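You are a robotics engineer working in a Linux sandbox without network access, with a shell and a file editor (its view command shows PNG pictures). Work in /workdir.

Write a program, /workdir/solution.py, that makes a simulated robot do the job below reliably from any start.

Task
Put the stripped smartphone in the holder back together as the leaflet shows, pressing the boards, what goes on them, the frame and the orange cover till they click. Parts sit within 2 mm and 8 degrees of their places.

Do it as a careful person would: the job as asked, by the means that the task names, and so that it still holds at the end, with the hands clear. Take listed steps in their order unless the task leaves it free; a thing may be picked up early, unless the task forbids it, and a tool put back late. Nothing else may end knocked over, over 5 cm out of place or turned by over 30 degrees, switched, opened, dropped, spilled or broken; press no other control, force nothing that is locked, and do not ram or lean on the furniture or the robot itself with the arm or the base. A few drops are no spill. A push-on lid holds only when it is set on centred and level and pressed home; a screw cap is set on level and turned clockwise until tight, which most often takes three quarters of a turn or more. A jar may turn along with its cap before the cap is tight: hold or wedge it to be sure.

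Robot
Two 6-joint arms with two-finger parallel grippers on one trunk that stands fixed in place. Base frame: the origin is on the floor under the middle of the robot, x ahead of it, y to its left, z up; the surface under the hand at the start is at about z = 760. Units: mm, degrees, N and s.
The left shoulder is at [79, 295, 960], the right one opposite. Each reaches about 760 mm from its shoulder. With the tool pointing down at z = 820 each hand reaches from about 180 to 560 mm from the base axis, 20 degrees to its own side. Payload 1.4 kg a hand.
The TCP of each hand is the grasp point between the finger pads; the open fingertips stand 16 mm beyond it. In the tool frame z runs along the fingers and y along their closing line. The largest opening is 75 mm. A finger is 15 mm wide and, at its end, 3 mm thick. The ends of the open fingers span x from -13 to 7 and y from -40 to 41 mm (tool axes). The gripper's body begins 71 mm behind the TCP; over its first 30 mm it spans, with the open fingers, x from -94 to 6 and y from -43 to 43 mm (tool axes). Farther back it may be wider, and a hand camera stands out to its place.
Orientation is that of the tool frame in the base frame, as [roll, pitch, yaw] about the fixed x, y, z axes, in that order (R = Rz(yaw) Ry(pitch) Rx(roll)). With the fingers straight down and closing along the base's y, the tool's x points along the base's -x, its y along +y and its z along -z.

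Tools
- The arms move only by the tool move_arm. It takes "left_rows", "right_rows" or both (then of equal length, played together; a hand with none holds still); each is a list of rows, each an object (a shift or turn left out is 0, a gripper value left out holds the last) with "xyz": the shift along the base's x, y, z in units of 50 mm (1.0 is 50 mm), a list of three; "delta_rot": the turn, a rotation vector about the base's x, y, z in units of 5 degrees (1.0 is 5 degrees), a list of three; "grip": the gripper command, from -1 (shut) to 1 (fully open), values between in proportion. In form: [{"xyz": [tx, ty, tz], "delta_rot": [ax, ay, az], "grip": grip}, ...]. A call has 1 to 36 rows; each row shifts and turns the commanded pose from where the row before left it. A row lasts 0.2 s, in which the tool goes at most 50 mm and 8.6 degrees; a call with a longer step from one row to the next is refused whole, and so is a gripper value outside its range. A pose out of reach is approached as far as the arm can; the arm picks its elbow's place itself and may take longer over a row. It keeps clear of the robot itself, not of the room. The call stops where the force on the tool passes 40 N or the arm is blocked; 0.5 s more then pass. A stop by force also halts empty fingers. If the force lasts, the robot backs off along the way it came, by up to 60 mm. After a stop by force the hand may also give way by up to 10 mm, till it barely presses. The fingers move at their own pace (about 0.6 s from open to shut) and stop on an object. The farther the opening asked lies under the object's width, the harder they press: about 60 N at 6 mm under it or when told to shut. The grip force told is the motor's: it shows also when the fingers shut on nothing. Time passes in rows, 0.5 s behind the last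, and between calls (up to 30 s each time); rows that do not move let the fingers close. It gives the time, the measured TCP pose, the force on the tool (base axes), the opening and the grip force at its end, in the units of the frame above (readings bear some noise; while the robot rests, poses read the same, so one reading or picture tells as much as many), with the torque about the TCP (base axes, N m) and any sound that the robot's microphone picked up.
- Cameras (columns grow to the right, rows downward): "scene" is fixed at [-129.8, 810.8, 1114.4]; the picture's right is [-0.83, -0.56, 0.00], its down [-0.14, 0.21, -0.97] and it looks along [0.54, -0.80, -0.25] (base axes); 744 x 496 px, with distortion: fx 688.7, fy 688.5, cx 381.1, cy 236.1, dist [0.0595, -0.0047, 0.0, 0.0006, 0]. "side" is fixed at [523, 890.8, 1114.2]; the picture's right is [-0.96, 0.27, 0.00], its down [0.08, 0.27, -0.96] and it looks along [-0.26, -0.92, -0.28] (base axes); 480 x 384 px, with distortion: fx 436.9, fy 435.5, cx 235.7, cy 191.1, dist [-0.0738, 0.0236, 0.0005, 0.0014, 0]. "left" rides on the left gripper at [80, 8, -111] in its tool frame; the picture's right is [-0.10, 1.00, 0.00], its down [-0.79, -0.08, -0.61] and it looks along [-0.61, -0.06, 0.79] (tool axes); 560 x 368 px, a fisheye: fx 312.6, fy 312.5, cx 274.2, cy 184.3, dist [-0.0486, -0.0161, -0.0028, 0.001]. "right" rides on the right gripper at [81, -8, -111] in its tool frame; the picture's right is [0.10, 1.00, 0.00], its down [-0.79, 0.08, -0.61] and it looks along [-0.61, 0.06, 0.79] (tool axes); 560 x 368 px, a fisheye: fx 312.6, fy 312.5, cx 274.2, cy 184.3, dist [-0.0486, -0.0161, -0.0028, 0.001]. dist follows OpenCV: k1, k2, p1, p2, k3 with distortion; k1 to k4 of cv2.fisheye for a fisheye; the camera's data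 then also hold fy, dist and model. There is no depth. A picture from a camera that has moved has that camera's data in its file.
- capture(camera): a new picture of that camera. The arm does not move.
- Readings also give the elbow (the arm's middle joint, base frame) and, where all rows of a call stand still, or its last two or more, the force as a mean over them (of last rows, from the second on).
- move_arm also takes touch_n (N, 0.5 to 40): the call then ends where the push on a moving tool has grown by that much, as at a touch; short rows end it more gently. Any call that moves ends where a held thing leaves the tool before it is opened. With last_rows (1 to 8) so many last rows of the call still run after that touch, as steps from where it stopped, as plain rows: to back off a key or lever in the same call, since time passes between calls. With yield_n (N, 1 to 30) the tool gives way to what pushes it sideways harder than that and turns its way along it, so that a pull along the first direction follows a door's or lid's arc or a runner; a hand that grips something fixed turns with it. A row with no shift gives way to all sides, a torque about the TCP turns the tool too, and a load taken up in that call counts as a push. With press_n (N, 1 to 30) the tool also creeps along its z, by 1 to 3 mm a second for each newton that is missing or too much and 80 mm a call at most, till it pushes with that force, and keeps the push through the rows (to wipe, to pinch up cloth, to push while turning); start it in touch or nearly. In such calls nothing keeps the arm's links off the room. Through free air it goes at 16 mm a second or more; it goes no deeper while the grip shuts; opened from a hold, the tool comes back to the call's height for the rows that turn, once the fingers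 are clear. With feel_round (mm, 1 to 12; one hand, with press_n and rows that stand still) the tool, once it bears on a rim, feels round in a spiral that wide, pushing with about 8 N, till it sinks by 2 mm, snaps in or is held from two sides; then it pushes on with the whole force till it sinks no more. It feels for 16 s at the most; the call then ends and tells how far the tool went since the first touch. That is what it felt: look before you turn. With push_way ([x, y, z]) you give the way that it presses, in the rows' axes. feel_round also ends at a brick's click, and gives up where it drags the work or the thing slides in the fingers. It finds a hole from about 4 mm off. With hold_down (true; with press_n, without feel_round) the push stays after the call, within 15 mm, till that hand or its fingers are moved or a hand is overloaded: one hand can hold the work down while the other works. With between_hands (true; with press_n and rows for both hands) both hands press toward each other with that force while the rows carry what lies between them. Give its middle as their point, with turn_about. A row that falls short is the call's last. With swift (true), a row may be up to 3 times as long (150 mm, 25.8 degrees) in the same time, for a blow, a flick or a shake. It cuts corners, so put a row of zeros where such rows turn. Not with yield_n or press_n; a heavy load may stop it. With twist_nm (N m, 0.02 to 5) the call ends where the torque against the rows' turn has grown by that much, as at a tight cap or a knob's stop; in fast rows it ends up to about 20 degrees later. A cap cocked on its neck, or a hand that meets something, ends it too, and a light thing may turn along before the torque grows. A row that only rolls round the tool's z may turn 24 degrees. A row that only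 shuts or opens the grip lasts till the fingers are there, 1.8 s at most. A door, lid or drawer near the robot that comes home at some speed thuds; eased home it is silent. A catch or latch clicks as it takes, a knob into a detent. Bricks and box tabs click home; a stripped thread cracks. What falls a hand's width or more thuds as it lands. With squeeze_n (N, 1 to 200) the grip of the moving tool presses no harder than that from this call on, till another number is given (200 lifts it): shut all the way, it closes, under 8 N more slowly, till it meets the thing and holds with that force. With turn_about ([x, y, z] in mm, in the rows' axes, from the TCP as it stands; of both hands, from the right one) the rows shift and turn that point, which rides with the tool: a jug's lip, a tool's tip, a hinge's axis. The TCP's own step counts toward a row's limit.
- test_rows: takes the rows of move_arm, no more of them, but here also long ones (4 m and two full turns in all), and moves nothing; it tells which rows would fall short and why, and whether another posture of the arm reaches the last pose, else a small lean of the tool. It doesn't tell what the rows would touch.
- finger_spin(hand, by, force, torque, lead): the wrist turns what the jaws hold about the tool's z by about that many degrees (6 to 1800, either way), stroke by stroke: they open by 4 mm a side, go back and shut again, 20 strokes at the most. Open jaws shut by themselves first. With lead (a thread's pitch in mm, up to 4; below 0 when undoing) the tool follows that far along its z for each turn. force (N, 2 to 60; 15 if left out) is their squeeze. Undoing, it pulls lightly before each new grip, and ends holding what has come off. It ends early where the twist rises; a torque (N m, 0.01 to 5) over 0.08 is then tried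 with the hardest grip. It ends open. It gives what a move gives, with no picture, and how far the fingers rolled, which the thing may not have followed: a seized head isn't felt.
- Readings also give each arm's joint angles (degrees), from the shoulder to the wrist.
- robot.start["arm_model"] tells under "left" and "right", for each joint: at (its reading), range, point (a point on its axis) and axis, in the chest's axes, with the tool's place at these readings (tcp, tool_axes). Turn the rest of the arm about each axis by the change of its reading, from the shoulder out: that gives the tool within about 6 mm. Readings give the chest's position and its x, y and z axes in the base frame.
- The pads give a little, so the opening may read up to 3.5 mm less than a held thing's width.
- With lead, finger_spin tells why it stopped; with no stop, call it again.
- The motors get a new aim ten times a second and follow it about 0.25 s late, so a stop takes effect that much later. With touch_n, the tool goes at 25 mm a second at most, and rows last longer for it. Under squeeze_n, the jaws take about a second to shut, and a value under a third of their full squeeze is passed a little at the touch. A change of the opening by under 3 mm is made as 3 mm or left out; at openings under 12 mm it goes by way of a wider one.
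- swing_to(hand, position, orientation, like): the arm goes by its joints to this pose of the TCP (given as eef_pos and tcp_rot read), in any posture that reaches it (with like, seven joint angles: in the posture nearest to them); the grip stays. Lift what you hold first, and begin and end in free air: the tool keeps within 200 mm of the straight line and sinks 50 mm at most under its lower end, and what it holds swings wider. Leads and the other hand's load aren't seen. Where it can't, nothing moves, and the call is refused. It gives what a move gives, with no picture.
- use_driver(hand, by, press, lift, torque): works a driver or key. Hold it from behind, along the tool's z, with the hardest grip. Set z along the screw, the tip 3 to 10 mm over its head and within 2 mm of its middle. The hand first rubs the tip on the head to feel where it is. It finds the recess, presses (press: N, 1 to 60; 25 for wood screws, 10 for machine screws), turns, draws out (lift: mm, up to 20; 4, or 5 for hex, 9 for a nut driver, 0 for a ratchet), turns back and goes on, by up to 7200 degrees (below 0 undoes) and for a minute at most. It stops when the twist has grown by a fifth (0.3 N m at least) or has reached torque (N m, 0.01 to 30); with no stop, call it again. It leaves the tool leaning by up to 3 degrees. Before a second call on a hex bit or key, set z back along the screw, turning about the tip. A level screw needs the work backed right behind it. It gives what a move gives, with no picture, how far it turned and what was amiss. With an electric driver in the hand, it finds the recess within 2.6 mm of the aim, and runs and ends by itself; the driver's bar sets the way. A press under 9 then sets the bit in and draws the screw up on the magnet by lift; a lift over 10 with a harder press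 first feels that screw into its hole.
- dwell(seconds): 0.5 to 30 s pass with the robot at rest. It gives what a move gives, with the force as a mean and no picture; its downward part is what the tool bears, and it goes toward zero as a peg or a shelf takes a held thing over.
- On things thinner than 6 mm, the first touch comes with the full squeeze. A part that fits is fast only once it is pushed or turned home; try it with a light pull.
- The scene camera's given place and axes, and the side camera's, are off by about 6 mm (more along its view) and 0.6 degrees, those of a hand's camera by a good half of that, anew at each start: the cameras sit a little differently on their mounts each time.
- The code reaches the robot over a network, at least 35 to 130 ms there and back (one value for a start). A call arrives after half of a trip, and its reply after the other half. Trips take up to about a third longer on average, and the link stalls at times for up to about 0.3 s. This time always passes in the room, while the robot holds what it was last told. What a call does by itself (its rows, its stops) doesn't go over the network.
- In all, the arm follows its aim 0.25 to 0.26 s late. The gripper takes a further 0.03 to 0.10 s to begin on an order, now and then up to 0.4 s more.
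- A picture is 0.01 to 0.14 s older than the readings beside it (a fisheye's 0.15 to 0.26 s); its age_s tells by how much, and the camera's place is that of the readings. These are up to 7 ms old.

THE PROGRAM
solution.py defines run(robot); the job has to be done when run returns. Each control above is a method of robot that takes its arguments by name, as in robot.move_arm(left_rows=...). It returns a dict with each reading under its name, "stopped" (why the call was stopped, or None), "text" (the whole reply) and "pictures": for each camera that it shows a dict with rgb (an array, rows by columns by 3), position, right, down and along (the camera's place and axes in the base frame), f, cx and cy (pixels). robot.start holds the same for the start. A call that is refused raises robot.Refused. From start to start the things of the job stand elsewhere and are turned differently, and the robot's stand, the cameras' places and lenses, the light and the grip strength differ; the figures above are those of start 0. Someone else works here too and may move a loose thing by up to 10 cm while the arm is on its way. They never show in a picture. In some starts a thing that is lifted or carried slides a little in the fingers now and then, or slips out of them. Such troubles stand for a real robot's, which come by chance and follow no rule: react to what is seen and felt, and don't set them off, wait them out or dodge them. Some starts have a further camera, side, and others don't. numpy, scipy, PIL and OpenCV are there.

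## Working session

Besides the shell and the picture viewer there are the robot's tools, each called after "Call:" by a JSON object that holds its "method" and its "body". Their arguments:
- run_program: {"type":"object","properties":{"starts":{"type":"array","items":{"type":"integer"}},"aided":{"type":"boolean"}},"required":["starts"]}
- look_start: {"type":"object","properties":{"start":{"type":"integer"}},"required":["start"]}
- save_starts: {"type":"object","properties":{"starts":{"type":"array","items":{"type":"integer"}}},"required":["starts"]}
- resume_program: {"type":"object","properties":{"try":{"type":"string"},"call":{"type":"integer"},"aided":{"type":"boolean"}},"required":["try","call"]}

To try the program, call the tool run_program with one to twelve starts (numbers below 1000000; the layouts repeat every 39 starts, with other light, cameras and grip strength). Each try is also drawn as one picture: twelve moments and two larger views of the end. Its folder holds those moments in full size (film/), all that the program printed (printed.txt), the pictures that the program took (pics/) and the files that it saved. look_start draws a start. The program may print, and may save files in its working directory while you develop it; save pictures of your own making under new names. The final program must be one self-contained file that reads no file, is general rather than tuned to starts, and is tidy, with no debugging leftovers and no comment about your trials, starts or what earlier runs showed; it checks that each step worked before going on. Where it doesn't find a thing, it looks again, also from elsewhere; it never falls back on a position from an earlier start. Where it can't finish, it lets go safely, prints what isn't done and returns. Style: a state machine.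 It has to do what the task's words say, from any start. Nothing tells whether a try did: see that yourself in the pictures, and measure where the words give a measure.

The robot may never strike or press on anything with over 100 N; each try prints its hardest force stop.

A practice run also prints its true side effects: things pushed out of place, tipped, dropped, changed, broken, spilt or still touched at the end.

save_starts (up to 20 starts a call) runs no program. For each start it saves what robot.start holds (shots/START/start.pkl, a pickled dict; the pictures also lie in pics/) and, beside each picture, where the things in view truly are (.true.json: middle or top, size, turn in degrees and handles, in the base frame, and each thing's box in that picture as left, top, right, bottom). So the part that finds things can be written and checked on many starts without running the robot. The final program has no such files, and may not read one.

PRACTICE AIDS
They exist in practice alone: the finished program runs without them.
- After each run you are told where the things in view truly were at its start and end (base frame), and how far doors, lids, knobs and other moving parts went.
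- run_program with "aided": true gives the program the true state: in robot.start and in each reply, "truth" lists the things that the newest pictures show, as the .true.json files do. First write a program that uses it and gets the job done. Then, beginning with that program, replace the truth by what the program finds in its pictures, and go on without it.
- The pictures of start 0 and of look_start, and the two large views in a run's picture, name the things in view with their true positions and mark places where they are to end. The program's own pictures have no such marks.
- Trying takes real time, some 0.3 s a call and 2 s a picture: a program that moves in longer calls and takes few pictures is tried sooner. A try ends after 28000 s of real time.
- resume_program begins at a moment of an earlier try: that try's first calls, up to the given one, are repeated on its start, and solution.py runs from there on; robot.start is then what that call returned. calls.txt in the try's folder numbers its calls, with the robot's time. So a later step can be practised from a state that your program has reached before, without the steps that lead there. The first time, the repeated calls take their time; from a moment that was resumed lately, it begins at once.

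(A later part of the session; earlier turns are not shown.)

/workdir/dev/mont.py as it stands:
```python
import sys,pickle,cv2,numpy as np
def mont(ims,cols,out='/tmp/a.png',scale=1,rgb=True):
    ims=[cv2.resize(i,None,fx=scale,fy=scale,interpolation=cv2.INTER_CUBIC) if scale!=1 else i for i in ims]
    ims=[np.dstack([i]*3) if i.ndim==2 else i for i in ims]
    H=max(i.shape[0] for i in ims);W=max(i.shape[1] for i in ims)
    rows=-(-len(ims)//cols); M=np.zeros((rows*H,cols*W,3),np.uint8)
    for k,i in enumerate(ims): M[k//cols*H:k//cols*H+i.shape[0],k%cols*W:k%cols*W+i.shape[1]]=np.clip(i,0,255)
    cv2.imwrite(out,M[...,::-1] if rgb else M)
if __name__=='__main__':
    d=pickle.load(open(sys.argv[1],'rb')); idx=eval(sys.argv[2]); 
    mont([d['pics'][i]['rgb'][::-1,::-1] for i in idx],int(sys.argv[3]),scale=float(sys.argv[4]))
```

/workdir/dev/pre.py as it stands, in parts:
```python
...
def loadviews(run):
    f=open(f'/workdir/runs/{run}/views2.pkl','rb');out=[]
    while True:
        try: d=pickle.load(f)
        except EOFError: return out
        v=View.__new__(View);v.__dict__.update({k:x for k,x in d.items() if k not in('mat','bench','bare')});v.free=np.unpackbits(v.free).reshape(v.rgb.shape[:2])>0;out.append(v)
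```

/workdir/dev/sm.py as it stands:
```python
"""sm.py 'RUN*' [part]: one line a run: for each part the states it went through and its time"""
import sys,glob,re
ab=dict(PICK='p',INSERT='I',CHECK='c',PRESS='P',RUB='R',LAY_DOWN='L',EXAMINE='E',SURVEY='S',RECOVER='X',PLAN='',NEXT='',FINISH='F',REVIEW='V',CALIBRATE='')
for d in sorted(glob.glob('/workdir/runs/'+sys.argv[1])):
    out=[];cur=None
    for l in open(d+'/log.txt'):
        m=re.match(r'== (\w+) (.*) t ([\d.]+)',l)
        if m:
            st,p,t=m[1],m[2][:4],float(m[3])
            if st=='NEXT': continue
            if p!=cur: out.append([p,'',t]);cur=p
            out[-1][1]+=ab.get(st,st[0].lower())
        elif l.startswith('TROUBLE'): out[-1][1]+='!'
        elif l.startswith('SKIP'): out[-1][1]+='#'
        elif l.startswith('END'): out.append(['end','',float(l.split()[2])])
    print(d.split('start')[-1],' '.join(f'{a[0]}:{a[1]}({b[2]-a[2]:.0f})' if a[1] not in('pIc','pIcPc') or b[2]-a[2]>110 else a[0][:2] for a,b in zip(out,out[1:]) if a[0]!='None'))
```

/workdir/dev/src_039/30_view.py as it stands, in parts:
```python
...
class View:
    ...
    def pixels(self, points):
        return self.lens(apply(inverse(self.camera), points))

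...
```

Call:
{"method": "run_program", "body": {"starts": [335,336,337,338,339,340,341,342,343,344,345,346]}}

```text
start 335: the program ran to its end; ended at 1486 s after 1045 calls; force stops 2, the hardest at 40 N; side effects: none; picture: runs/039_start335/film.png
truly, at the start (base frame, mm): earpiece middle [530.0, -171.0, 769.0], turned 1.0 degrees; selfie camera middle [500.0, -205.0, 769.0], turned 25.0 degrees; headphone module middle [373.0, -233.0, 769.0], turned 91.0 degrees; vibration motor middle [387.0, 108.0, 769.0], turned 1.0 degrees; slim battery middle [323.0, -262.0, 769.0], turned 168.0 degrees; logic board middle [475.0, 125.0, 776.0], turned -90.0 degrees; charging board middle [490.0, -145.0, 776.0], turned -90.0 degrees; main camera middle [393.0, -25.0, 769.0], turned -133.0 degrees; wide camera middle [333.0, 96.0, 769.0], turned -4.0 degrees; shield can middle [310.0, 125.0, 775.0], turned -90.0 degrees; sim reader middle [310.0, 5.0, 775.0], turned -90.0 degrees; loudspeaker middle [302.0, 104.0, 769.0], turned 41.0 degrees; link strip middle [378.0, -140.0, 769.0], turned 44.0 degrees; connector clip middle [363.0, -85.0, 775.0], turned -90.0 degrees; mid frame middle [433.0, 257.0, 771.0], turned 14.0 degrees; rear cover middle [490.0, -290.0, 771.0], turned -172.0 degrees
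truly, at the end (base frame, mm): vibration motor middle [478.0, -65.0, 788.0], turned -42.0 degrees; slim battery middle [461.0, -25.0, 788.0], turned -90.0 degrees; logic board middle [460.0, 21.0, 788.0], turned -90.0 degrees; charging board middle [454.0, -64.0, 788.0], turned -91.0 degrees; main camera middle [448.0, 31.0, 791.0], turned 179.0 degrees; wide camera middle [472.0, 31.0, 790.0], turned 1.0 degrees; shield can middle [449.0, 12.0, 789.0], turned -91.0 degrees; sim reader middle [473.0, 13.0, 789.0], turned -89.0 degrees; loudspeaker middle [447.0, -64.0, 790.0], turned 89.0 degrees; link strip middle [462.0, -25.0, 790.0], turned 91.0 degrees; connector clip middle [462.0, 10.0, 793.0], turned -89.0 degrees; mid frame middle [460.0, -10.0, 790.0], turned -90.0 degrees; rear cover middle [460.0, -10.0, 792.0], turned -90.0 degrees; job board middle [405.0, -10.0, 766.0], turned -90.0 degrees; phone chassis middle [460.0, -10.0, 785.0], turned -90.0 degrees; phone holder middle [460.0, -17.0, 775.0], turned -90.0 degrees
The phone is assembled.

start 336: the program ran to its end; ended at 1478 s after 970 calls; force stops 0; side effects: none; picture: runs/039_start336/film.png
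truly, at the start (base frame, mm): earpiece middle [390.0, -19.0, 769.0], turned -173.0 degrees; selfie camera middle [527.0, 168.0, 769.0], turned 52.0 degrees; headphone module middle [466.0, 431.0, 764.0], turned 19.0 degrees; vibration motor middle [505.0, 226.0, 769.0], turned -178.0 degrees; slim battery middle [363.0, -153.0, 769.0], turned 23.0 degrees; logic board middle [475.0, 225.0, 776.0], turned -90.0 degrees; charging board middle [490.0, -45.0, 776.0], turned -90.0 degrees; main camera middle [260.0, -32.0, 763.0], turned 169.0 degrees; wide camera middle [306.0, -48.0, 769.0], turned 99.0 degrees; shield can middle [310.0, 225.0, 775.0], turned -90.0 degrees; sim reader middle [310.0, 105.0, 775.0], turned -90.0 degrees; loudspeaker middle [278.0, 72.0, 769.0], turned 127.0 degrees; link strip middle [330.0, 228.0, 769.0], turned 141.0 degrees; connector clip middle [363.0, 15.0, 775.0], turned -90.0 degrees; mid frame middle [344.0, 378.0, 771.0], turned -61.0 degrees; rear cover middle [467.0, -157.0, 771.0], turned -90.0 degrees
truly, at the end (base frame, mm): headphone module middle [477.0, 148.0, 788.0], turned -90.0 degrees; slim battery middle [460.0, 75.0, 788.0], turned -90.0 degrees; logic board middle [460.0, 120.0, 788.0], turned -89.0 degrees; charging board middle [454.0, 36.0, 788.0], turned -90.0 degrees; main camera middle [448.0, 130.0, 791.0], turned -180.0 degrees; wide camera middle [472.0, 131.0, 790.0], turned 0.0 degrees; shield can middle [449.0, 112.0, 789.0], turned -90.0 degrees; sim reader middle [473.0, 113.0, 789.0], turned -90.0 degrees; loudspeaker middle [447.0, 36.0, 790.0], turned 91.0 degrees; link strip middle [461.0, 75.0, 790.0], turned -91.0 degrees; connector clip middle [462.0, 109.0, 793.0], turned -91.0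 degrees; mid frame middle [460.0, 90.0, 790.0], turned -90.0 degrees; rear cover middle [460.0, 90.0, 792.0], turned -90.0 degrees; job board middle [405.0, 90.0, 766.0], turned -90.0 degrees; picture frame strut middle [475.0, -576.0, 798.0], turned to 0.0 degrees (shut -88.0, open 0.0); phone chassis middle [460.0, 90.0, 785.0], turned -90.0 degrees
truly, parts that move: picture frame strut turns from -88 (shut) to 0 (open) degrees: 0 at the start, 0 to 0 on the way, 0 at the end
The phone is assembled.

start 337: the program ran to its end; ended at 1469 s after 963 calls; force stops 0; side effects: none; picture: runs/039_start337/film.png
truly, at the start (base frame, mm): earpiece middle [497.0, -178.0, 769.0], turned 45.0 degrees; selfie camera middle [574.0, 20.0, 769.0], turned -44.0 degrees; headphone module middle [432.0, -57.0, 769.0], turned 21.0 degrees; vibration motor middle [419.0, 152.0, 769.0], turned -41.0 degrees; slim battery middle [395.0, -150.0, 769.0], turned -90.0 degrees; logic board middle [525.0, 125.0, 776.0], turned -90.0 degrees; charging board middle [540.0, -145.0, 776.0], turned -90.0 degrees; main camera middle [377.0, -93.0, 769.0], turned 138.0 degrees; wide camera middle [321.0, -166.0, 769.0], turned -2.0 degrees; shield can middle [360.0, 125.0, 775.0], turned -90.0 degrees; sim reader middle [360.0, 5.0, 775.0], turned -90.0 degrees; loudspeaker middle [321.0, -76.0, 769.0], turned -178.0 degrees; link strip middle [379.0, 214.0, 769.0], turned 71.0 degrees; connector clip middle [413.0, -85.0, 775.0], turned -90.0 degrees; mid frame middle [466.0, 270.0, 771.0], turned -90.0 degrees; rear cover middle [463.0, -270.0, 771.0], turned -135.0 degrees
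truly, at the end (base frame, mm): selfie camera middle [493.0, 50.0, 788.0], turned 0.0 degrees; headphone module middle [527.0, 48.0, 788.0], turned -90.0 degrees; vibration motor middle [528.0, -65.0, 788.0], turned -62.0 degrees; slim battery middle [510.0, -25.0, 788.0], turned -90.0 degrees; logic board middle [510.0, 21.0, 788.0], turned -90.0 degrees; charging board middle [504.0, -64.0, 788.0], turned -90.0 degrees; main camera middle [498.0, 31.0, 791.0], turned -180.0 degrees; wide camera middle [522.0, 31.0, 790.0], turned 0.0 degrees; shield can middle [499.0, 12.0, 789.0], turned -89.0 degrees; sim reader middle [523.0, 13.0, 789.0], turned -90.0 degrees; loudspeaker middle [497.0, -64.0, 790.0], turned 90.0 degrees; link strip middle [512.0, -25.0, 790.0], turned -90.0 degrees; connector clip middle [511.0, 10.0, 793.0], turned -97.0 degrees; mid frame middle [510.0, -10.0, 790.0], turned -90.0 degrees; rear cover middle [510.0, -10.0, 792.0], turned -90.0 degrees; job board middle [455.0, -10.0, 766.0], turned -90.0 degrees
The phone is assembled.

start 338: the program ran to its end; ended at 1660 s after 1059 calls; force stops 0; side effects: none; picture: runs/039_start338/film.png
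truly, at the start (base frame, mm): earpiece middle [373.0, -180.0, 769.0], turned 175.0 degrees; selfie camera middle [262.0, -19.0, 763.0], turned 105.0 degrees; headphone module middle [280.0, 249.0, 769.0], turned -104.0 degrees; vibration motor middle [258.0, 166.0, 763.0], turned -109.0 degrees; slim battery middle [325.0, -134.0, 769.0], turned -167.0 degrees; logic board middle [475.0, 225.0, 776.0], turned -90.0 degrees; charging board middle [490.0, -45.0, 776.0], turned -90.0 degrees; main camera middle [400.0, 428.0, 766.0], turned -18.0 degrees; wide camera middle [389.0, -43.0, 769.0], turned 137.0 degrees; shield can middle [310.0, 225.0, 775.0], turned -90.0 degrees; sim reader middle [310.0, 105.0, 775.0], turned -90.0 degrees; loudspeaker middle [330.0, 197.0, 769.0], turned 135.0 degrees; link strip middle [340.0, 312.0, 769.0], turned -145.0 degrees; connector clip middle [363.0, 15.0, 775.0], turned -90.0 degrees; mid frame middle [473.0, 360.0, 771.0], turned -99.0 degrees; rear cover middle [473.0, -156.0, 771.0], turned 146.0 degrees
truly, at the end (base frame, mm): headphone module middle [477.0, 148.0, 788.0], turned -89.0 degrees; slim battery middle [460.0, 75.0, 788.0], turned -89.0 degrees; logic board middle [460.0, 121.0, 788.0], turned -90.0 degrees; charging board middle [454.0, 36.0, 788.0], turned -89.0 degrees; main camera middle [447.0, 131.0, 791.0], turned 0.0 degrees; wide camera middle [472.0, 131.0, 790.0], turned -179.0 degrees; shield can middle [448.0, 112.0, 789.0], turned -89.0 degrees; sim reader middle [473.0, 113.0, 789.0], turned -90.0 degrees; loudspeaker middle [447.0, 36.0, 790.0], turned 92.0 degrees; link strip middle [461.0, 75.0, 790.0], turned -90.0 degrees; connector clip middle [461.0, 110.0, 793.0], turned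 -89.0 degrees; mid frame middle [460.0, 90.0, 790.0], turned -90.0 degrees; rear cover middle [460.0, 90.0, 792.0], turned -90.0 degrees; job board middle [405.0, 90.0, 766.0], turned -90.0 degrees; picture frame strut middle [475.0, -576.0, 798.0], turned to 0.0 degrees (shut -88.0, open 0.0); phone chassis middle [460.0, 90.0, 785.0], turned -90.0 degrees
truly, parts that move: picture frame strut turns from -88 (shut) to 0 (open) degrees: 0 at the start, 0 to 0 on the way, 0 at the end
The phone is assembled.

start 339: the program ran to its end; ended at 1263 s after 849 calls; force stops 1, the hardest at 40 N; side effects: none; picture: runs/039_start339/film.png
truly, at the start (base frame, mm): earpiece middle [385.0, 92.0, 769.0], turned -23.0 degrees; selfie camera middle [388.0, 17.0, 769.0], turned -169.0 degrees; headphone module middle [369.0, -230.0, 769.0], turned -31.0 degrees; vibration motor middle [335.0, 54.0, 769.0], turned -19.0 degrees; slim battery middle [320.0, -145.0, 769.0], turned 28.0 degrees; logic board middle [475.0, 125.0, 776.0], turned -90.0 degrees; charging board middle [490.0, -145.0, 776.0], turned -90.0 degrees; main camera middle [508.0, 295.0, 769.0], turned 176.0 degrees; wide camera middle [400.0, -32.0, 769.0], turned 62.0 degrees; shield can middle [310.0, 125.0, 775.0], turned -90.0 degrees; sim reader middle [310.0, 5.0, 775.0], turned -90.0 degrees; loudspeaker middle [303.0, -216.0, 769.0], turned 169.0 degrees; link strip middle [282.0, -30.0, 766.0], turned -56.0 degrees; connector clip middle [363.0, -85.0, 775.0], turned -90.0 degrees; mid frame middle [356.0, 233.0, 771.0], turned 18.0 degrees; rear cover middle [527.0, -311.0, 768.0], turned -127.0 degrees
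truly, at the end (base frame, mm): earpiece middle [461.0, 51.0, 788.0], turned -91.0 degrees; vibration motor middle [477.0, -65.0, 788.0], turned -46.0 degrees; slim battery middle [460.0, -25.0, 788.0], turned -91.0 degrees; logic board middle [461.0, 21.0, 788.0], turned -91.0 degrees; charging board middle [454.0, -64.0, 788.0], turned -90.0 degrees; main camera middle [448.0, 31.0, 791.0], turned 89.0 degrees; wide camera middle [473.0, 31.0, 790.0], turned -1.0 degrees; shield can middle [449.0, 12.0, 789.0], turned -91.0 degrees; sim reader middle [474.0, 12.0, 789.0], turned -89.0 degrees; link strip middle [461.0, -25.0, 790.0], turned -91.0 degrees; connector clip middle [462.0, 10.0, 793.0], turned -92.0 degrees; mid frame middle [460.0, -10.0, 790.0], turned -90.0 degrees; rear cover middle [460.0, -10.0, 792.0], turned -90.0 degrees; job board middle [405.0, -10.0, 766.0], turned -90.0 degrees; phone chassis middle [460.0, -10.0, 785.0], turned -91.0 degrees; phone holder middle [460.0, -17.0, 775.0], turned -90.0 degrees
The phone is assembled.

start 340: the program ran to its end; ended at 1335 s after 932 calls; force stops 0; side effects: none; picture: runs/039_start340/film.png
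truly, at the start (base frame, mm): earpiece middle [463.0, 388.0, 769.0], turned 111.0 degrees; selfie camera middle [287.0, -125.0, 769.0], turned 155.0 degrees; headphone module middle [223.0, 280.0, 769.0], turned -97.0 degrees; vibration motor middle [274.0, 286.0, 769.0], turned -44.0 degrees; slim battery middle [245.0, 15.0, 769.0], turned 140.0 degrees; logic board middle [425.0, 225.0, 776.0], turned -90.0 degrees; charging board middle [440.0, -45.0, 776.0], turned -90.0 degrees; main camera middle [335.0, 230.0, 769.0], turned -177.0 degrees; wide camera middle [238.0, 342.0, 769.0], turned -141.0 degrees; shield can middle [260.0, 225.0, 775.0], turned -90.0 degrees; sim reader middle [260.0, 105.0, 775.0], turned -90.0 degrees; loudspeaker middle [381.0, -100.0, 769.0], turned 119.0 degrees; link strip middle [341.0, 13.0, 769.0], turned 94.0 degrees; connector clip middle [313.0, 15.0, 775.0], turned -90.0 degrees; mid frame middle [354.0, 408.0, 771.0], turned -60.0 degrees; rear cover middle [458.0, -207.0, 771.0], turned -119.0 degrees
truly, at the end (base frame, mm): slim battery middle [410.0, 75.0, 788.0], turned -90.0 degrees; logic board middle [410.0, 121.0, 788.0], turned -90.0 degrees; main camera middle [398.0, 131.0, 791.0], turned -179.0 degrees; wide camera middle [422.0, 131.0, 790.0], turned 1.0 degrees; shield can middle [399.0, 112.0, 789.0], turned -90.0 degrees; sim reader middle [423.0, 113.0, 789.0], turned -89.0 degrees; link strip middle [411.0, 75.0, 790.0], turned -90.0 degrees; mid frame middle [410.0, 90.0, 790.0], turned -90.0 degrees; rear cover middle [410.0, 90.0, 792.0], turned -90.0 degrees; picture frame strut middle [425.0, -576.0, 798.0], turned to 0.0 degrees (shut -88.0, open 0.0); job board middle [355.0, 90.0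, 766.0], turned -90.0 degrees; phone chassis middle [410.0, 90.0, 785.0], turned -90.0 degrees; phone holder middle [410.0, 83.0, 775.0], turned -90.0 degrees; picture frame middle [503.0, -576.0, 818.0], turned 90.0 degrees; suction cup middle [600.0, 390.0, 781.0], turned 90.0 degrees; leaflet middle [607.0, 127.0, 893.0], turned -91.0 degrees
truly, parts that move: picture frame strut turns from -88 (shut) to 0 (open) degrees: 0 at the start, 0 to 0 on the way, 0 at the end
The phone is assembled.

start 341: the program ran to its end; ended at 1804 s after 1145 calls; force stops 0; side effects: none; picture: runs/039_start341/film.png
truly, at the start (base frame, mm): earpiece middle [571.0, -122.0, 769.0], turned 26.0 degrees; selfie camera middle [321.0, 265.0, 769.0], turned 49.0 degrees; headphone module middle [325.0, -5.0, 769.0], turned -67.0 degrees; vibration motor middle [405.0, 331.0, 769.0], turned 87.0 degrees; slim battery middle [369.0, -138.0, 769.0], turned 153.0 degrees; logic board middle [525.0, 175.0, 776.0], turned -90.0 degrees; charging board middle [540.0, -95.0, 776.0], turned -90.0 degrees; main camera middle [362.0, 293.0, 769.0], turned -115.0 degrees; wide camera middle [309.0, 86.0, 765.0], turned -7.0 degrees; shield can middle [360.0, 175.0, 775.0], turned -90.0 degrees; sim reader middle [360.0, 55.0, 775.0], turned -90.0 degrees; loudspeaker middle [389.0, 127.0, 769.0], turned -84.0 degrees; link strip middle [391.0, -218.0, 769.0], turned 55.0 degrees; connector clip middle [413.0, -35.0, 775.0], turned -90.0 degrees; mid frame middle [498.0, 376.0, 771.0], turned -15.0 degrees; rear cover middle [529.0, -289.0, 771.0], turned 116.0 degrees
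truly, at the end (base frame, mm): selfie camera middle [493.0, 100.0, 788.0], turned -90.0 degrees; vibration motor middle [527.0, -15.0, 788.0], turned 71.0 degrees; slim battery middle [510.0, 25.0, 788.0], turned -90.0 degrees; logic board middle [510.0, 71.0, 788.0], turned -90.0 degrees; charging board middle [504.0, -14.0, 788.0], turned -89.0 degrees; main camera middle [498.0, 80.0, 791.0], turned 180.0 degrees; wide camera middle [522.0, 81.0, 790.0], turned 90.0 degrees; shield can middle [499.0, 62.0, 789.0], turned -90.0 degrees; sim reader middle [523.0, 63.0, 789.0], turned -90.0 degrees; loudspeaker middle [497.0, -14.0, 790.0], turned -91.0 degrees; link strip middle [511.0, 25.0, 790.0], turned 91.0 degrees; connector clip middle [511.0, 60.0, 793.0], turned -88.0 degrees; mid frame middle [510.0, 40.0, 790.0], turned -90.0 degrees; rear cover middle [510.0, 40.0, 792.0], turned -90.0 degrees; job board middle [455.0, 40.0, 766.0], turned -90.0 degrees; picture frame strut middle [525.0, -626.0, 798.0], turned to 0.0 degrees (shut -88.0, open 0.0)
truly, parts that move: picture frame strut turns from -88 (shut) to 0 (open) degrees: 0 at the start, 0 to 0 on the way, 0 at the end
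The phone is assembled.

start 342: the program ran to its end; ended at 1875 s after 1307 calls; force stops 0; side effects: none; picture: runs/039_start342/film.png
truly, at the start (base frame, mm): earpiece middle [512.0, 275.0, 769.0], turned -111.0 degrees; selfie camera middle [645.0, 293.0, 769.0], turned -176.0 degrees; headphone module middle [484.0, 270.0, 769.0], turned 169.0 degrees; vibration motor middle [475.0, 35.0, 769.0], turned 45.0 degrees; slim battery middle [628.0, -168.0, 769.0], turned -154.0 degrees; logic board middle [625.0, 225.0, 776.0], turned -90.0 degrees; charging board middle [640.0, -45.0, 776.0], turned -90.0 degrees; main camera middle [431.0, 35.0, 769.0], turned -47.0 degrees; wide camera middle [603.0, -47.0, 769.0], turned -170.0 degrees; shield can middle [460.0, 225.0, 775.0], turned -90.0 degrees; sim reader middle [460.0, 105.0, 775.0], turned -90.0 degrees; loudspeaker middle [423.0, 86.0, 769.0], turned 53.0 degrees; link strip middle [446.0, 309.0, 766.0], turned -155.0 degrees; connector clip middle [513.0, 15.0, 775.0], turned -90.0 degrees; mid frame middle [561.0, 414.0, 771.0], turned 14.0 degrees; rear cover middle [489.0, -166.0, 771.0], turned -42.0 degrees
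truly, at the end (base frame, mm): earpiece middle [609.0, 151.0, 788.0], turned -90.0 degrees; selfie camera middle [592.0, 150.0, 788.0], turned -180.0 degrees; headphone module middle [626.0, 148.0, 788.0], turned 90.0 degrees; slim battery middle [610.0, 75.0, 788.0], turned -90.0 degrees; logic board middle [609.0, 121.0, 788.0], turned -89.0 degrees; charging board middle [604.0, 37.0, 788.0], turned -89.0 degrees; main camera middle [597.0, 131.0, 791.0], turned -90.0 degrees; wide camera middle [621.0, 132.0, 790.0], turned -179.0 degrees; shield can middle [598.0, 112.0, 789.0], turned -90.0 degrees; sim reader middle [623.0, 113.0, 789.0], turned -89.0 degrees; loudspeaker middle [597.0, 36.0, 790.0], turned 91.0 degrees; link strip middle [611.0, 76.0, 790.0], turned -90.0 degrees; connector clip middle [611.0, 110.0, 793.0], turned -89.0 degrees; mid frame middle [610.0, 91.0, 790.0], turned -89.0 degrees; rear cover middle [610.0, 91.0, 792.0], turned -90.0 degrees; job board middle [555.0, 90.0, 766.0], turned -90.0 degrees
The phone is assembled.

start 343: the program ran to its end; ended at 2226 s after 1465 calls; force stops 0; side effects: none; picture: runs/039_start343/film.png
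truly, at the start (base frame, mm): earpiece middle [429.0, 213.0, 769.0], turned 60.0 degrees; selfie camera middle [550.0, -160.0, 769.0], turned -112.0 degrees; headphone module middle [425.0, 58.0, 769.0], turned 130.0 degrees; vibration motor middle [463.0, 153.0, 769.0], turned -9.0 degrees; slim battery middle [448.0, -162.0, 769.0], turned 176.0 degrees; logic board middle [625.0, 175.0, 776.0], turned -90.0 degrees; charging board middle [640.0, -95.0, 776.0], turned -90.0 degrees; main camera middle [424.0, 259.0, 769.0], turned 66.0 degrees; wide camera middle [534.0, 354.0, 769.0], turned -31.0 degrees; shield can middle [460.0, 175.0, 775.0], turned -90.0 degrees; sim reader middle [460.0, 55.0, 775.0], turned -90.0 degrees; loudspeaker middle [509.0, -123.0, 769.0], turned 60.0 degrees; link strip middle [462.0, 238.0, 769.0], turned -75.0 degrees; connector clip middle [513.0, -35.0, 775.0], turned -90.0 degrees; mid frame middle [633.0, 338.0, 771.0], turned -72.0 degrees; rear cover middle [693.0, -190.0, 771.0], turned 3.0 degrees
truly, at the end (base frame, mm): slim battery middle [609.0, 26.0, 788.0], turned -90.0 degrees; logic board middle [609.0, 71.0, 788.0], turned -90.0 degrees; mid frame middle [609.0, 41.0, 790.0], turned -90.0 degrees; rear cover middle [609.0, 41.0, 792.0], turned -90.0 degrees
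The phone is assembled.

start 344: the program ran to its end; ended at 1841 s after 1151 calls; force stops 0; side effects: none; picture: runs/039_start344/film.png
truly, at the start (base frame, mm): earpiece middle [338.0, -252.0, 769.0], turned -101.0 degrees; selfie camera middle [452.0, -255.0, 769.0], turned 55.0 degrees; headphone module middle [205.0, -109.0, 763.0], turned -156.0 degrees; vibration motor middle [356.0, -220.0, 769.0], turned 75.0 degrees; slim battery middle [291.0, -315.0, 769.0], turned 171.0 degrees; logic board middle [425.0, 75.0, 776.0], turned -90.0 degrees; charging board middle [440.0, -195.0, 776.0], turned -90.0 degrees; main camera middle [350.0, 208.0, 769.0], turned -33.0 degrees; wide camera middle [486.0, 210.0, 769.0], turned 26.0 degrees; shield can middle [260.0, 75.0, 775.0], turned -90.0 degrees; sim reader middle [260.0, -45.0, 775.0], turned -90.0 degrees; loudspeaker middle [322.0, 19.0, 769.0], turned 98.0 degrees; link strip middle [218.0, -163.0, 766.0], turned -126.0 degrees; connector clip middle [313.0, -135.0, 775.0], turned -90.0 degrees; mid frame middle [261.0, 214.0, 771.0], turned 59.0 degrees; rear cover middle [410.0, -363.0, 771.0], turned 34.0 degrees
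truly, at the end (base frame, mm): headphone module middle [427.0, -2.0, 788.0], turned 91.0 degrees; slim battery middle [410.0, -75.0, 788.0], turned -90.0 degrees; logic board middle [410.0, -30.0, 788.0], turned -90.0 degrees; charging board middle [404.0, -114.0, 788.0], turned -90.0 degrees; main camera middle [397.0, -20.0, 791.0], turned -90.0 degrees; wide camera middle [422.0, -19.0, 790.0], turned 90.0 degrees; shield can middle [398.0, -38.0, 789.0], turned -91.0 degrees; sim reader middle [423.0, -38.0, 789.0], turned -91.0 degrees; loudspeaker middle [397.0, -114.0, 790.0], turned 89.0 degrees; link strip middle [218.0, -163.0, 766.0], turned -126.0 degrees; connector clip middle [411.0, -41.0, 793.0], turned -90.0 degrees; mid frame middle [410.0, -60.0, 790.0], turned -90.0 degrees; rear cover middle [410.0, -60.0, 792.0], turned -90.0 degrees; job board middle [355.0, -60.0, 766.0], turned -90.0 degrees; phone chassis middle [410.0, -60.0, 785.0], turned -90.0 degrees; phone holder middle [410.0, -67.0, 775.0], turned -90.0 degrees
Not done: link strip

start 345: the program ran to its end; ended at 1877 s after 1263 calls; force stops 0; side effects: none; picture: runs/039_start345/film.png
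truly, at the start (base frame, mm): earpiece middle [515.0, 277.0, 769.0], turned 109.0 degrees; selfie camera middle [666.0, -97.0, 769.0], turned 175.0 degrees; headphone module middle [415.0, 284.0, 766.0], turned 0.0 degrees; vibration motor middle [526.0, -185.0, 769.0], turned -120.0 degrees; slim battery middle [471.0, -125.0, 769.0], turned 141.0 degrees; logic board middle [625.0, 225.0, 776.0], turned -90.0 degrees; charging board middle [640.0, -45.0, 776.0], turned -90.0 degrees; main camera middle [641.0, 327.0, 769.0], turned -8.0 degrees; wide camera middle [429.0, 336.0, 769.0], turned -38.0 degrees; shield can middle [460.0, 225.0, 775.0], turned -90.0 degrees; sim reader middle [460.0, 105.0, 775.0], turned -90.0 degrees; loudspeaker middle [428.0, 154.0, 769.0], turned -25.0 degrees; link strip middle [411.0, -46.0, 763.0], turned -90.0 degrees; connector clip middle [513.0, 15.0, 775.0], turned -90.0 degrees; mid frame middle [524.0, 401.0, 771.0], turned -52.0 degrees; rear cover middle [661.0, -200.0, 771.0], turned -22.0 degrees
truly, at the end (base frame, mm): earpiece middle [610.0, 152.0, 788.0], turned 91.0 degrees; headphone module middle [627.0, 148.0, 788.0], turned 90.0 degrees; slim battery middle [610.0, 76.0, 788.0], turned -90.0 degrees; logic board middle [610.0, 121.0, 788.0], turned -90.0 degrees; charging board middle [604.0, 37.0, 788.0], turned -89.0 degrees; main camera middle [597.0, 131.0, 791.0], turned 0.0 degrees; wide camera middle [622.0, 132.0, 790.0], turned -90.0 degrees; shield can middle [598.0, 112.0, 789.0], turned -91.0 degrees; sim reader middle [623.0, 113.0, 789.0], turned -90.0 degrees; loudspeaker middle [597.0, 36.0, 790.0], turned -88.0 degrees; link strip middle [611.0, 76.0, 790.0], turned -88.0 degrees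; connector clip middle [611.0, 110.0, 793.0], turned -89.0 degrees; mid frame middle [610.0, 91.0, 790.0], turned -89.0 degrees; rear cover middle [610.0, 91.0, 792.0], turned -89.0 degrees; job board middle [555.0, 90.0, 766.0], turned -90.0 degrees
The phone is assembled.

start 346: the program ran to its end; ended at 1450 s after 874 calls; force stops 0; side effects: none; picture: runs/039_start346/film.png
truly, at the start (base frame, mm): earpiece middle [418.0, 237.0, 769.0], turned 136.0 degrees; selfie camera middle [330.0, 240.0, 769.0], turned 137.0 degrees; headphone module middle [439.0, -58.0, 769.0], turned -4.0 degrees; vibration motor middle [385.0, -97.0, 769.0], turned -91.0 degrees; slim battery middle [410.0, 118.0, 769.0], turned -147.0 degrees; logic board middle [525.0, 175.0, 776.0], turned -90.0 degrees; charging board middle [540.0, -95.0, 776.0], turned -90.0 degrees; main camera middle [548.0, -132.0, 769.0], turned -96.0 degrees; wide camera middle [341.0, 277.0, 769.0], turned 136.0 degrees; shield can middle [360.0, 175.0, 775.0], turned -90.0 degrees; sim reader middle [360.0, 55.0, 775.0], turned -90.0 degrees; loudspeaker middle [356.0, -149.0, 769.0], turned -33.0 degrees; link strip middle [351.0, -196.0, 769.0], turned -153.0 degrees; connector clip middle [413.0, -35.0, 775.0], turned -90.0 degrees; mid frame middle [482.0, 375.0, 771.0], turned -108.0 degrees; rear cover middle [472.0, -208.0, 771.0], turned 93.0 degrees
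truly, at the end (base frame, mm): earpiece middle [510.0, 101.0, 788.0], turned 90.0 degrees; selfie camera middle [493.0, 100.0, 788.0], turned 0.0 degrees; headphone module middle [527.0, 98.0, 788.0], turned 90.0 degrees; vibration motor middle [528.0, -14.0, 788.0], turned -135.0 degrees; slim battery middle [510.0, 25.0, 788.0], turned -90.0 degrees; logic board middle [510.0, 71.0, 788.0], turned -89.0 degrees; charging board middle [505.0, -14.0, 788.0], turned -89.0 degrees; main camera middle [497.0, 81.0, 791.0], turned -90.0 degrees; wide camera middle [522.0, 82.0, 790.0], turned -90.0 degrees; shield can middle [499.0, 62.0, 789.0], turned -90.0 degrees; sim reader middle [523.0, 63.0, 789.0], turned -90.0 degrees; loudspeaker middle [498.0, -14.0, 790.0], turned -89.0 degrees; link strip middle [512.0, 25.0, 790.0], turned -89.0 degrees; connector clip middle [511.0, 60.0, 793.0], turned -90.0 degrees; mid frame middle [546.0, 446.0, 765.0], turned -120.0 degrees; rear cover middle [510.0, 40.0, 792.0], turned -90.0 degrees
Not done: mid frame
```

```bash
cd /workdir/dev; python sm.py '039*'; awk '/^== PLAN link strip/{on=1} /^== PLAN connector/{on=0} on' ../runs/039_start344/log.txt | cut -c1-150 | grep -v "fits\|found [^l]" | head -70; grep "found link" ../runs/039_start344/log.txt | head -3
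```

```text
335 head:pEEpIc(117) se earp:EpIcpXcpXcpIc(314) vi char:apIc(78) lo si sh wi ma loud:p!XEpIc(93) ba link:apIcPc(66) co mid :pIc(142) re
336 head:EEpLEpIc(187) se ea vibr:EEpXE(59) logi:pL(47) vi char:apIc(90) lo si sh wi main:EpIc(73) lo batt:pLpIc(129) link:apIcPc(80) co mi re
337 he se ea vi char:apIc(69) lo sim :pIcPc(148) sh wide:EppIc(150) ma loud:EpIc(84) ba link:apIcPcRcPc(142) conn:pIcPc(111) mi re
338 he self:EpIc(71) earp:pEEpLpIc(136) vibr:EpIc(81) char:apIc(85) lo si sh wi main:EpLEpLEp!XEpLEpLEpIc(363) loud:pIc(132) ba link:apIcPc(74) co mi re
339 head:pLpIc(115) se ea vibr:ppIc(58) char:apIc(62) lo si sh wi main:EpIc(71) lo batt:pLpIc(110) link:aEpIcPc(81) co mid :pIcRcPc(154) re
340 head:EpIc(135) se ea vi char:apIc(67) lo si sh wide:EpIc(79) ma lo ba link:a(7) earp:cpLpIc(93) link:apIcPc(78) co mi re
341 head:EpIc(136) self:EpLpIc(116) earp:pEpLpIc(118) vi char:apXEpIc(133) lo si sh wide:EpLEpLEpLEpLEpLEpIc(383) ma lo ba link:a(6) earp:cRc(32) link:apIcPc(86) co mid :EpIc(74) re
342 head:pIc(116) se earp:pIcpLpIc(181) vibr:pIc(157) char:apLpIc(152) lo si sh wide:EpLpIc(132) ma loud:EpLpIc(114) batt:pLpIc(103) link:aEpI!XcRcRcPcPc(146) co mid :pIcPc(147) rear:pIcPc(141)
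343 head:EpIc(115) self:pLpXEpIc(126) ea vi char:a(12) self:cRc(21) char:a(17) vibr:cpXc(30) char:apIc(83) lo sim :pI!XLpIcPc(152) sh wide:EpIc(90) main:EpIc(70) lo ba link:a(14) earp:cEScpXcpXcpLpIc(256) link:apIcPcPcV(137) shie:cPcV(26) sim :cPcV(30) link:cPc(20) co mid :pLpIcRcPcRcPc(232) rear:EppLEpIcEScPc(263)
344 head:EpXEpXEpLpIc(213) se ea vi char:apIc(96) lo si sh wide:EpSEEEpLEpLEpLEpLEpLEpLEpIc(582) ma lo ba link:aEEEEEEEEEEp#(143) co mi re
345 head:EpLpIc(141) self:pLpIc(106) earp:pEEpIc(85) vibr:pLpIc(118) char:apLpIc(117) lo sim :pI!XLpIcPc(201) sh wide:EpIc(139) main:EpIc(66) lo batt:pLpIc(95) link:apIcRcPcRcPcRcPc(179) co mi rear:pLpIcpIcpXcPc(258)
346 he se ea vi char:apIc(74) lo si sh wide:EpIc(74) ma lo ba link:apIcPc(105) co mid :ESESESESE#(288) rear:ppIc(86)
== PLAN link strip t 1534.6 cpu 171
== EXAMINE link strip t 1534.6 cpu 171
  examined link strip 1.17 None [-192.55 -103.48   -2.78   -2.1    -6.47  143.89]
== PLAN link strip t 1543.9 cpu 173
== EXAMINE link strip t 1543.9 cpu 176
  examined link strip 1.14 None [-192.13 -103.48   -2.78   -2.1    -6.47  143.89]
== PLAN link strip t 1557.5 cpu 179
== EXAMINE link strip t 1557.5 cpu 179
  examined link strip 1.14 None [-192.41 -102.5    -2.78   -2.13   -6.44  143.22]
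== PLAN link strip t 1567.8 cpu 182
== EXAMINE link strip t 1567.8 cpu 183
  examined link strip 1.14 None [-191.99 -102.64   -2.78   -2.13   -6.44  143.22]
== PLAN link strip t 1580.7 cpu 187
== EXAMINE link strip t 1580.7 cpu 188
  examined link strip 1.18 None [-192.41 -102.78   -2.78   -2.1    -6.47  143.89]
== PLAN link strip t 1592.0 cpu 191
== EXAMINE link strip t 1592.0 cpu 192
  examined link strip 1.13 None [-192.55 -103.34   -2.78   -2.1    -6.47  143.89]
== PLAN link strip t 1603.9 cpu 195
== EXAMINE link strip t 1603.9 cpu 196
  examined link strip 1.18 None [-192.55 -103.34   -2.78   -2.13   -6.44  143.22]
== PLAN link strip t 1615.6 cpu 199
== EXAMINE link strip t 1615.6 cpu 199
  examined link strip 1.15 None [-192.13 -103.06   -2.78   -2.13   -6.44  143.22]
== PLAN link strip t 1627.0 cpu 203
== EXAMINE link strip t 1627.0 cpu 203
  examined link strip 1.19 None [-191.99 -103.52   -2.78   -2.1    -6.47  143.89]
== PLAN link strip t 1639.0 cpu 206
== EXAMINE link strip t 1639.0 cpu 206
  examined link strip 1.17 None [-192.55 -104.08   -2.78   -2.13   -6.44  143.22]
== PLAN link strip t 1649.8 cpu 209
  hold ('left', 0, -90, -4) 2.2 (0, 0) [-110.     60.      0.     -0.     -0.    150.01]
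== PICK link strip t 1649.8 cpu 210
  spot 1.14 [-0.01  1.2   0.06  0.03 -0.02  0.49]
SKIP link strip
== NEXT link strip t 1664.5 cpu 211
  found link strip 1.00 None [-192.13 -103.48   -2.78   -2.1    -6.47  143.89]
  found link strip 1.16 None [-192.13 -102.78   -2.78   -2.1    -6.47  143.89]
```

```bash
cd /workdir/dev; awk '/^== PLAN mid frame/{on=1} /^== PLAN rear/{on=0} on' ../runs/039_start346/log.txt | cut -c1-190 | grep -v "fits\|found [^m]" | head -90; grep "found mid" ../runs/039_start346/log.txt | head -3
```

```text
== PLAN mid frame t 1071.5 cpu 80
== EXAMINE mid frame t 1071.5 cpu 80
  not here [-28.   336.     4.87]
== NEXT mid frame t 1084.0 cpu 85
== SURVEY mid frame t 1084.0 cpu 85
  found mid frame -0.22 -6.0 [ 59.6  390.8   -6.     0.     0.   -63.32]
== NEXT mid frame t 1124.5 cpu 101
== PLAN mid frame t 1124.5 cpu 101
== EXAMINE mid frame t 1124.5 cpu 101
  not here [ 59.6  390.8   -0.75]
== NEXT mid frame t 1155.3 cpu 106
== SURVEY mid frame t 1155.3 cpu 106
  found mid frame -0.34 0.0 [56.8  30.4   0.    0.    0.   87.33]
== NEXT mid frame t 1196.1 cpu 120
== PLAN mid frame t 1196.1 cpu 120
== EXAMINE mid frame t 1196.1 cpu 120
  not here [56.8  30.4   5.25]
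== NEXT mid frame t 1223.8 cpu 126
== SURVEY mid frame t 1223.8 cpu 126
  found mid frame -0.41 -6.0 [ 48.4  378.4   -6.     0.     0.   104.02]
== NEXT mid frame t 1264.7 cpu 140
== PLAN mid frame t 1264.7 cpu 140
== EXAMINE mid frame t 1264.7 cpu 140
  not here [ 48.4  378.4   -0.75]
== NEXT mid frame t 1292.2 cpu 145
== SURVEY mid frame t 1292.2 cpu 145
  found mid frame -0.34 0.0 [ 55.2  -48.4    0.     0.     0.   -90.01]
== NEXT mid frame t 1331.5 cpu 159
== PLAN mid frame t 1331.5 cpu 159
== EXAMINE mid frame t 1331.5 cpu 159
  not here [ 55.2  -48.4    5.25]
== NEXT mid frame t 1359.2 cpu 165
SKIP mid frame
== NEXT mid frame t 1359.2 cpu 165
  found mid frame 1.19 None [-28.   335.6   -0.37  -4.34  -0.69 -17.99]
  found mid frame -0.22 -6.0 [ 59.6  390.8   -6.     0.     0.   -63.32]
  found mid frame -0.34 0.0 [56.8  30.4   0.    0.    0.   87.33]
```

```bash
cd /workdir/dev; grep -n "def bench" -B2 -A22 src/30_view.py; grep -n "def bare" -B2 -A32 src/30_view.py; sed -n 38,70p src/20_shapes.py; cat t_plan.py | head -40; cat t_why.py | head -40
```

```text
112-
113-    @functools.cached_property
114:    def bench(self):
115-        """The pixels that show where parts may lie."""
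116-        return self.area(*BENCH_AREA) & ~self.area(*LEAFLET_AREAS[0]) & ~self.area(*LEAFLET_AREAS[1])
117-
118-    def area(self, plane, bounds):
119-        """The pixels of a hand's camera that show a rectangle in a plane."""
120-        camera = inverse(plane) @ self.camera
121-        x, y, z = np.moveaxis(fisheye_rays(self.free.shape, *self.focal, *self.centre, *self.dist) @ np.float32(camera[:3, :3].T), -1, 0)
122-        span = -camera[2, 3] / np.minimum(z, -1e-6)
123-        x, y = camera[0, 3] + span * x, camera[1, 3] + span * y
124-        return (span > 0) & (x > bounds[0]) & (x < bounds[1]) & (y > bounds[2]) & (y < bounds[3])
125-
126-    def behind(self, solids):
127-        """The pixels behind these small convex things."""
128-        mask = np.zeros(self.free.shape, np.uint8)
129-        for points in solids:
130-            if (unit(points - self.eye) @ self.camera[:3, 2]).max() > 0.3:
131-                cv2.fillConvexPoly(mask, cv2.convexHull(np.rint(self.pixels(points)).astype(np.int32)), 1)
132-        return mask > 0
133-
134-    @property
135-    def eye(self):
136-        return self.camera[:3, 3]
77-
78-    @functools.cached_property
79:    def bare(self):
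80-        """The colours of the bench without the things on it, and how much the picture is like that (0 to 1)."""
81-        mat, fits = self.mat, []
82-        for colour, region in ((MAT_SHADE, mat), (TABLE_SHADE, ~mat), (WOOD_SHADE, ~mat & self.area(*WOOD_AREA))):
83-            colour = np.minimum(colour, self.ceiling)
84-            for slack in (2.2, 1.0):
85-                weight = likeness(self.tints - tint(colour), slack * BENCH_SPREAD) ** 3 * (region & self.free & self.bench)
86-                colour, support = average(self.shades, weight, 14, colour)
87-            fits.append((colour, cv2.GaussianBlur(weight, (0, 0), 2) + support[..., 0]))
88-        (blue, _), (table, table_support), (wood, wood_support) = fits
89-        beyond = np.where((table_support > wood_support)[..., None], table, wood)
90-        blend = ((self.shades - beyond) * (blue - beyond)).sum(2) / ((blue - beyond) ** 2).sum(2)
91-        near = cv2.blur(np.float32(mat), (7, 7))
92-        colours = beyond + (blue - beyond) * np.clip(blend, near > 0.99, near > 0.01)[..., None]
93-        flank = (cv2.blur(np.float32(self.area(shift(z=TABLE_Z), MAT)), (5, 5)) > 0.01) | (near > 0.01)      # the mat's dark side
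94-        plain = []
95-        for expected in (colours, 0.3 * blue + 0.1 * beyond):
96-            change = self.tints - tint(expected)
97-            change[..., 0] *= np.where(change[..., 0] < 0, np.where(near > 0.99, 0.45, 0.25), 1)      # it may lie in a shadow
98-            plain.append(likeness(change, BENCH_SPREAD * (1.6 if plain else 1)))
99-        return colours, np.maximum(plain[0], 0.5 * plain[1] * (flank & (near < 0.99)))
100-
101-    @functools.cached_property
102-    def usual(self):
103-        """How common each pixel's tint is on the holder and the phone."""
104-        cells = np.clip(np.rint((self.tints - (-1.6, -0.5, -0.4)) / TINT_CELL).astype(int), 0, 47)
105-        cells = np.ravel_multi_index(np.moveaxis(cells, -1, 0), (48,) * 3)
106-        counts = np.bincount(cells[self.free & self.area(*HOLDER_AREA)], minlength=48 ** 3).reshape((48,) * 3)
107-        return (78 / TINT_CELL.prod() / (counts.sum() + 1) * gaussian_filter(np.float32(counts), (3, 1, 1))).take(cells)
108-
109-    @functools.cached_property
110-    def mat(self):
111-        return self.area(*MAT_AREA)
# ---------------------------------------------------------------- the bench
# The mat frame has its origin on the mat under the holder's middle, x away from the robot,
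# y along the phone towards its camera end and z up.

TABLE_Z, TABLE_EDGE, STAND_Z = -6.0, -220.0, 6.8
MAT = (-190.2, 79.9, -330.8, 330.8)
LETTERING = (-190, -170, 228, 330)      # printed on the mat
JAWS = [(30.9, 35.95, -21.25, 21.25), (-35.95, -30.9, -21.25, 21.25),
        (-16.3, 16.3, 71.5, 76.53), (-16.3, 16.3, -76.53, -71.5)]
JAW_Z = 19.3
HOLDER = (39.92, 88.0, 15.58)
FLOOR_Z = 19.5
TRAVEL_Z = 68.0
MAT_HEIGHT = 760 - TABLE_Z       # over the floor, roughly
STAND_FRONT, STAND_TOP, PILLAR = 167.0, 855.0, 85.0     # the robot's stand and the radius of a shoulder on it
PARKING, PARKED_RADIUS = np.array([270.0, 340, 1000]), 100.0      # where the left hand rests, and the room that it needs
LEAFLET_FOOT, LEAFLET_NORMAL, LEAFLET_SPAN = np.array([83.0, 0, -3]), np.array([-0.866, 0, 0.5]), (-170, 260)
HOLDER_CORNERS = np.array([[x * sx, y * sy, z] for sx, sy in itertools.product((-1, 1), (-1, -0.3, 0.3, 1))
                           for x, y, z in ((41, 89, 0), (41, 89, 16), (36, 77, 22))])
KNOB_CORNERS = np.array(list(itertools.product((-10, 10), (-112, -88), (0, 19))), float)
BENCH_AREA, WOOD_AREA = ((shift(z=TABLE_Z), (x, 200, -450, 450)) for x in (TABLE_EDGE, -30))
MAT_AREA, HOLDER_AREA = (np.eye(4), MAT), (shift(z=FLOOR_Z), (-34, 34, -76, 76))
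LEAFLET_AREAS = [(shift(LEAFLET_FOOT[0]) @ turn("y", -tilt), (-2, 400, LEAFLET_SPAN[0] - 4, LEAFLET_SPAN[1] + 4)) for tilt in (0, 60)]


def bench_edges():
    x, y, z = HOLDER
    x0, x1, y0, y1 = MAT
    rows = [outline(*jaw, JAW_Z, YELLOW - DARK, gap=1.5) for jaw in JAWS]
    for inward, a, b in (((-1, 0, 0), (x, -y, z), (x, y, z)), ((0, 1, 0), (-x, -y, z), (x, -y, z)),
                         ((0, -1, 0), (-x, y, z), (x, y, z))):
        rows.append(edge(a, b, inward, DARK - BLUE, (np.array(inward),) * 2, gap=3.0, trim=3.0))
    for inward, a, b, beyond in (((-1, 0, 0), (x1, y0, 0), (x1, y1, 0), WOOD),
from pre import *
from cam import O
def true_pose(part,TR):
    t=[t for n,t in TR.items() if n.endswith(part.name)][0]
    z=6.8 if part.on_stand else t['foot_top_z'][0]-766
    return shift(*t['w'][:2],z)@turn('z',t['yaw']+90),t['tilt']
FLIP=-1 if '-f' in sys.argv else 1
sys.argv=[a for a in sys.argv if a!='-f']
def stub(s):
    st=pickle.load(open(f'/workdir/shots/{s}/start.pkl','rb'))
    arms=[Arm(devrun.Stub(st),n,Counter()) for n in('left','right')]
    for a in arms:a.base=inverse(shift(O[s][0]-15,O[s][1]-135,766))
    b=Bench();TR=truth(s)
    for p in b.parts:
        q,tilt=true_pose(p,TR)
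        if tilt>60: q=resting(p,q@turn('y',FLIP*90 if tilt<130 else 180),q[:2,3],TABLE_Z)
        elif tilt>2: q=resting(p,q,q[:2,3],None)
        b.note(p,q)
    return arms,b
d=lambda h:h and (*h.kind,round(float(h.cost),1),h.opening)+(() if h.laid is None else('->',*h.settled[:2,3].round().tolist(),round(heading(h.settled)),quarter_turns(h.settled)))
if __name__=='__main__':
  for s in map(int,sys.argv[1:]):
    arms,b=stub(s);print('start',s,O[s]);T=time.time()
    for p in b.parts:
        t=time.time();pl=Planner(b,arms,p);out=[]
        for k in range(5):
            h=pl.next_move();out.append(d(h))
            if not h or h.laid is None: break
            b.note(p,h.settled)
        if len(out)>1 or not h or h.cost>3: print(f'  {p.name:18}',len(pl.holds),*out,round(time.time()-t,1))
        b.poses[p]=b.seat(p)
    print('  time',round(time.time()-T))
from t_plan import *
for a in sys.argv[1:]:
    s,n=a.split(':');s=int(s);arms,b=stub(s);p=[p for p in b.parts if p.name.startswith(n)][0];pl=Planner(b,arms,p);P0=b.poses[p]
    t=[t for k,t in truth(s).items() if k.endswith(p.name)][0];print(s,p.name,t);print(P0[:3,2].round(2))
    things=b.obstacles(p,P0[:3,3])
    out=[]
    for k in range(4):
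        h=pl.next_move();out.append(d(h))
        if not h or h.laid is None: break
        b.note(p,h.settled)
    print(*out)
    if h: continue
    b.note(p,P0)
    for h,left in pl.moves(P0):
        hand=P0@h.grasp.hand;w=h.grasp.grip.width
        q=h.arm.joints_for(hand)
        if q is None: continue
        print(h.kind,round(h.grasp.lean),left,'cost %.1f'%h.cost,'clear %.0f'%h.arm.clearance(hand,w+10),'strain %.1f'%strain(q),'hover',h.arm.reach(shift(z=HOVER)@hand,w+10,q) is not None,'gap',[round(float(gap_to(apply(hand,finger_points(w+k)),things)),1) for k in (10,4)],'tool z',hand[:3,2].round(2))
```

```bash
cd /workdir/dev; python - <<'E'
from pre import *
from mont import mont
V=[v for v in loadviews('039_start346') if v.tag[1]=='mid frame']
p=np.array([36,406,0.]);ims=[]
for v in V:
    c=v.pixels(p[None])[0]
    if 0<c[0]<560 and 0<c[1]<368:
        im=v.rgb.copy(); im[~v.bench]//=2; cv2.circle(im,tuple(map(int,c)),5,(0,255,0),-1); cv2.putText(im,str(v.n),(2,20),0,.7,(255,255,0),2); ims.append(im)
print(len(V),len(ims))
mont(ims[:12],4)
E
```

```text
63 39
```

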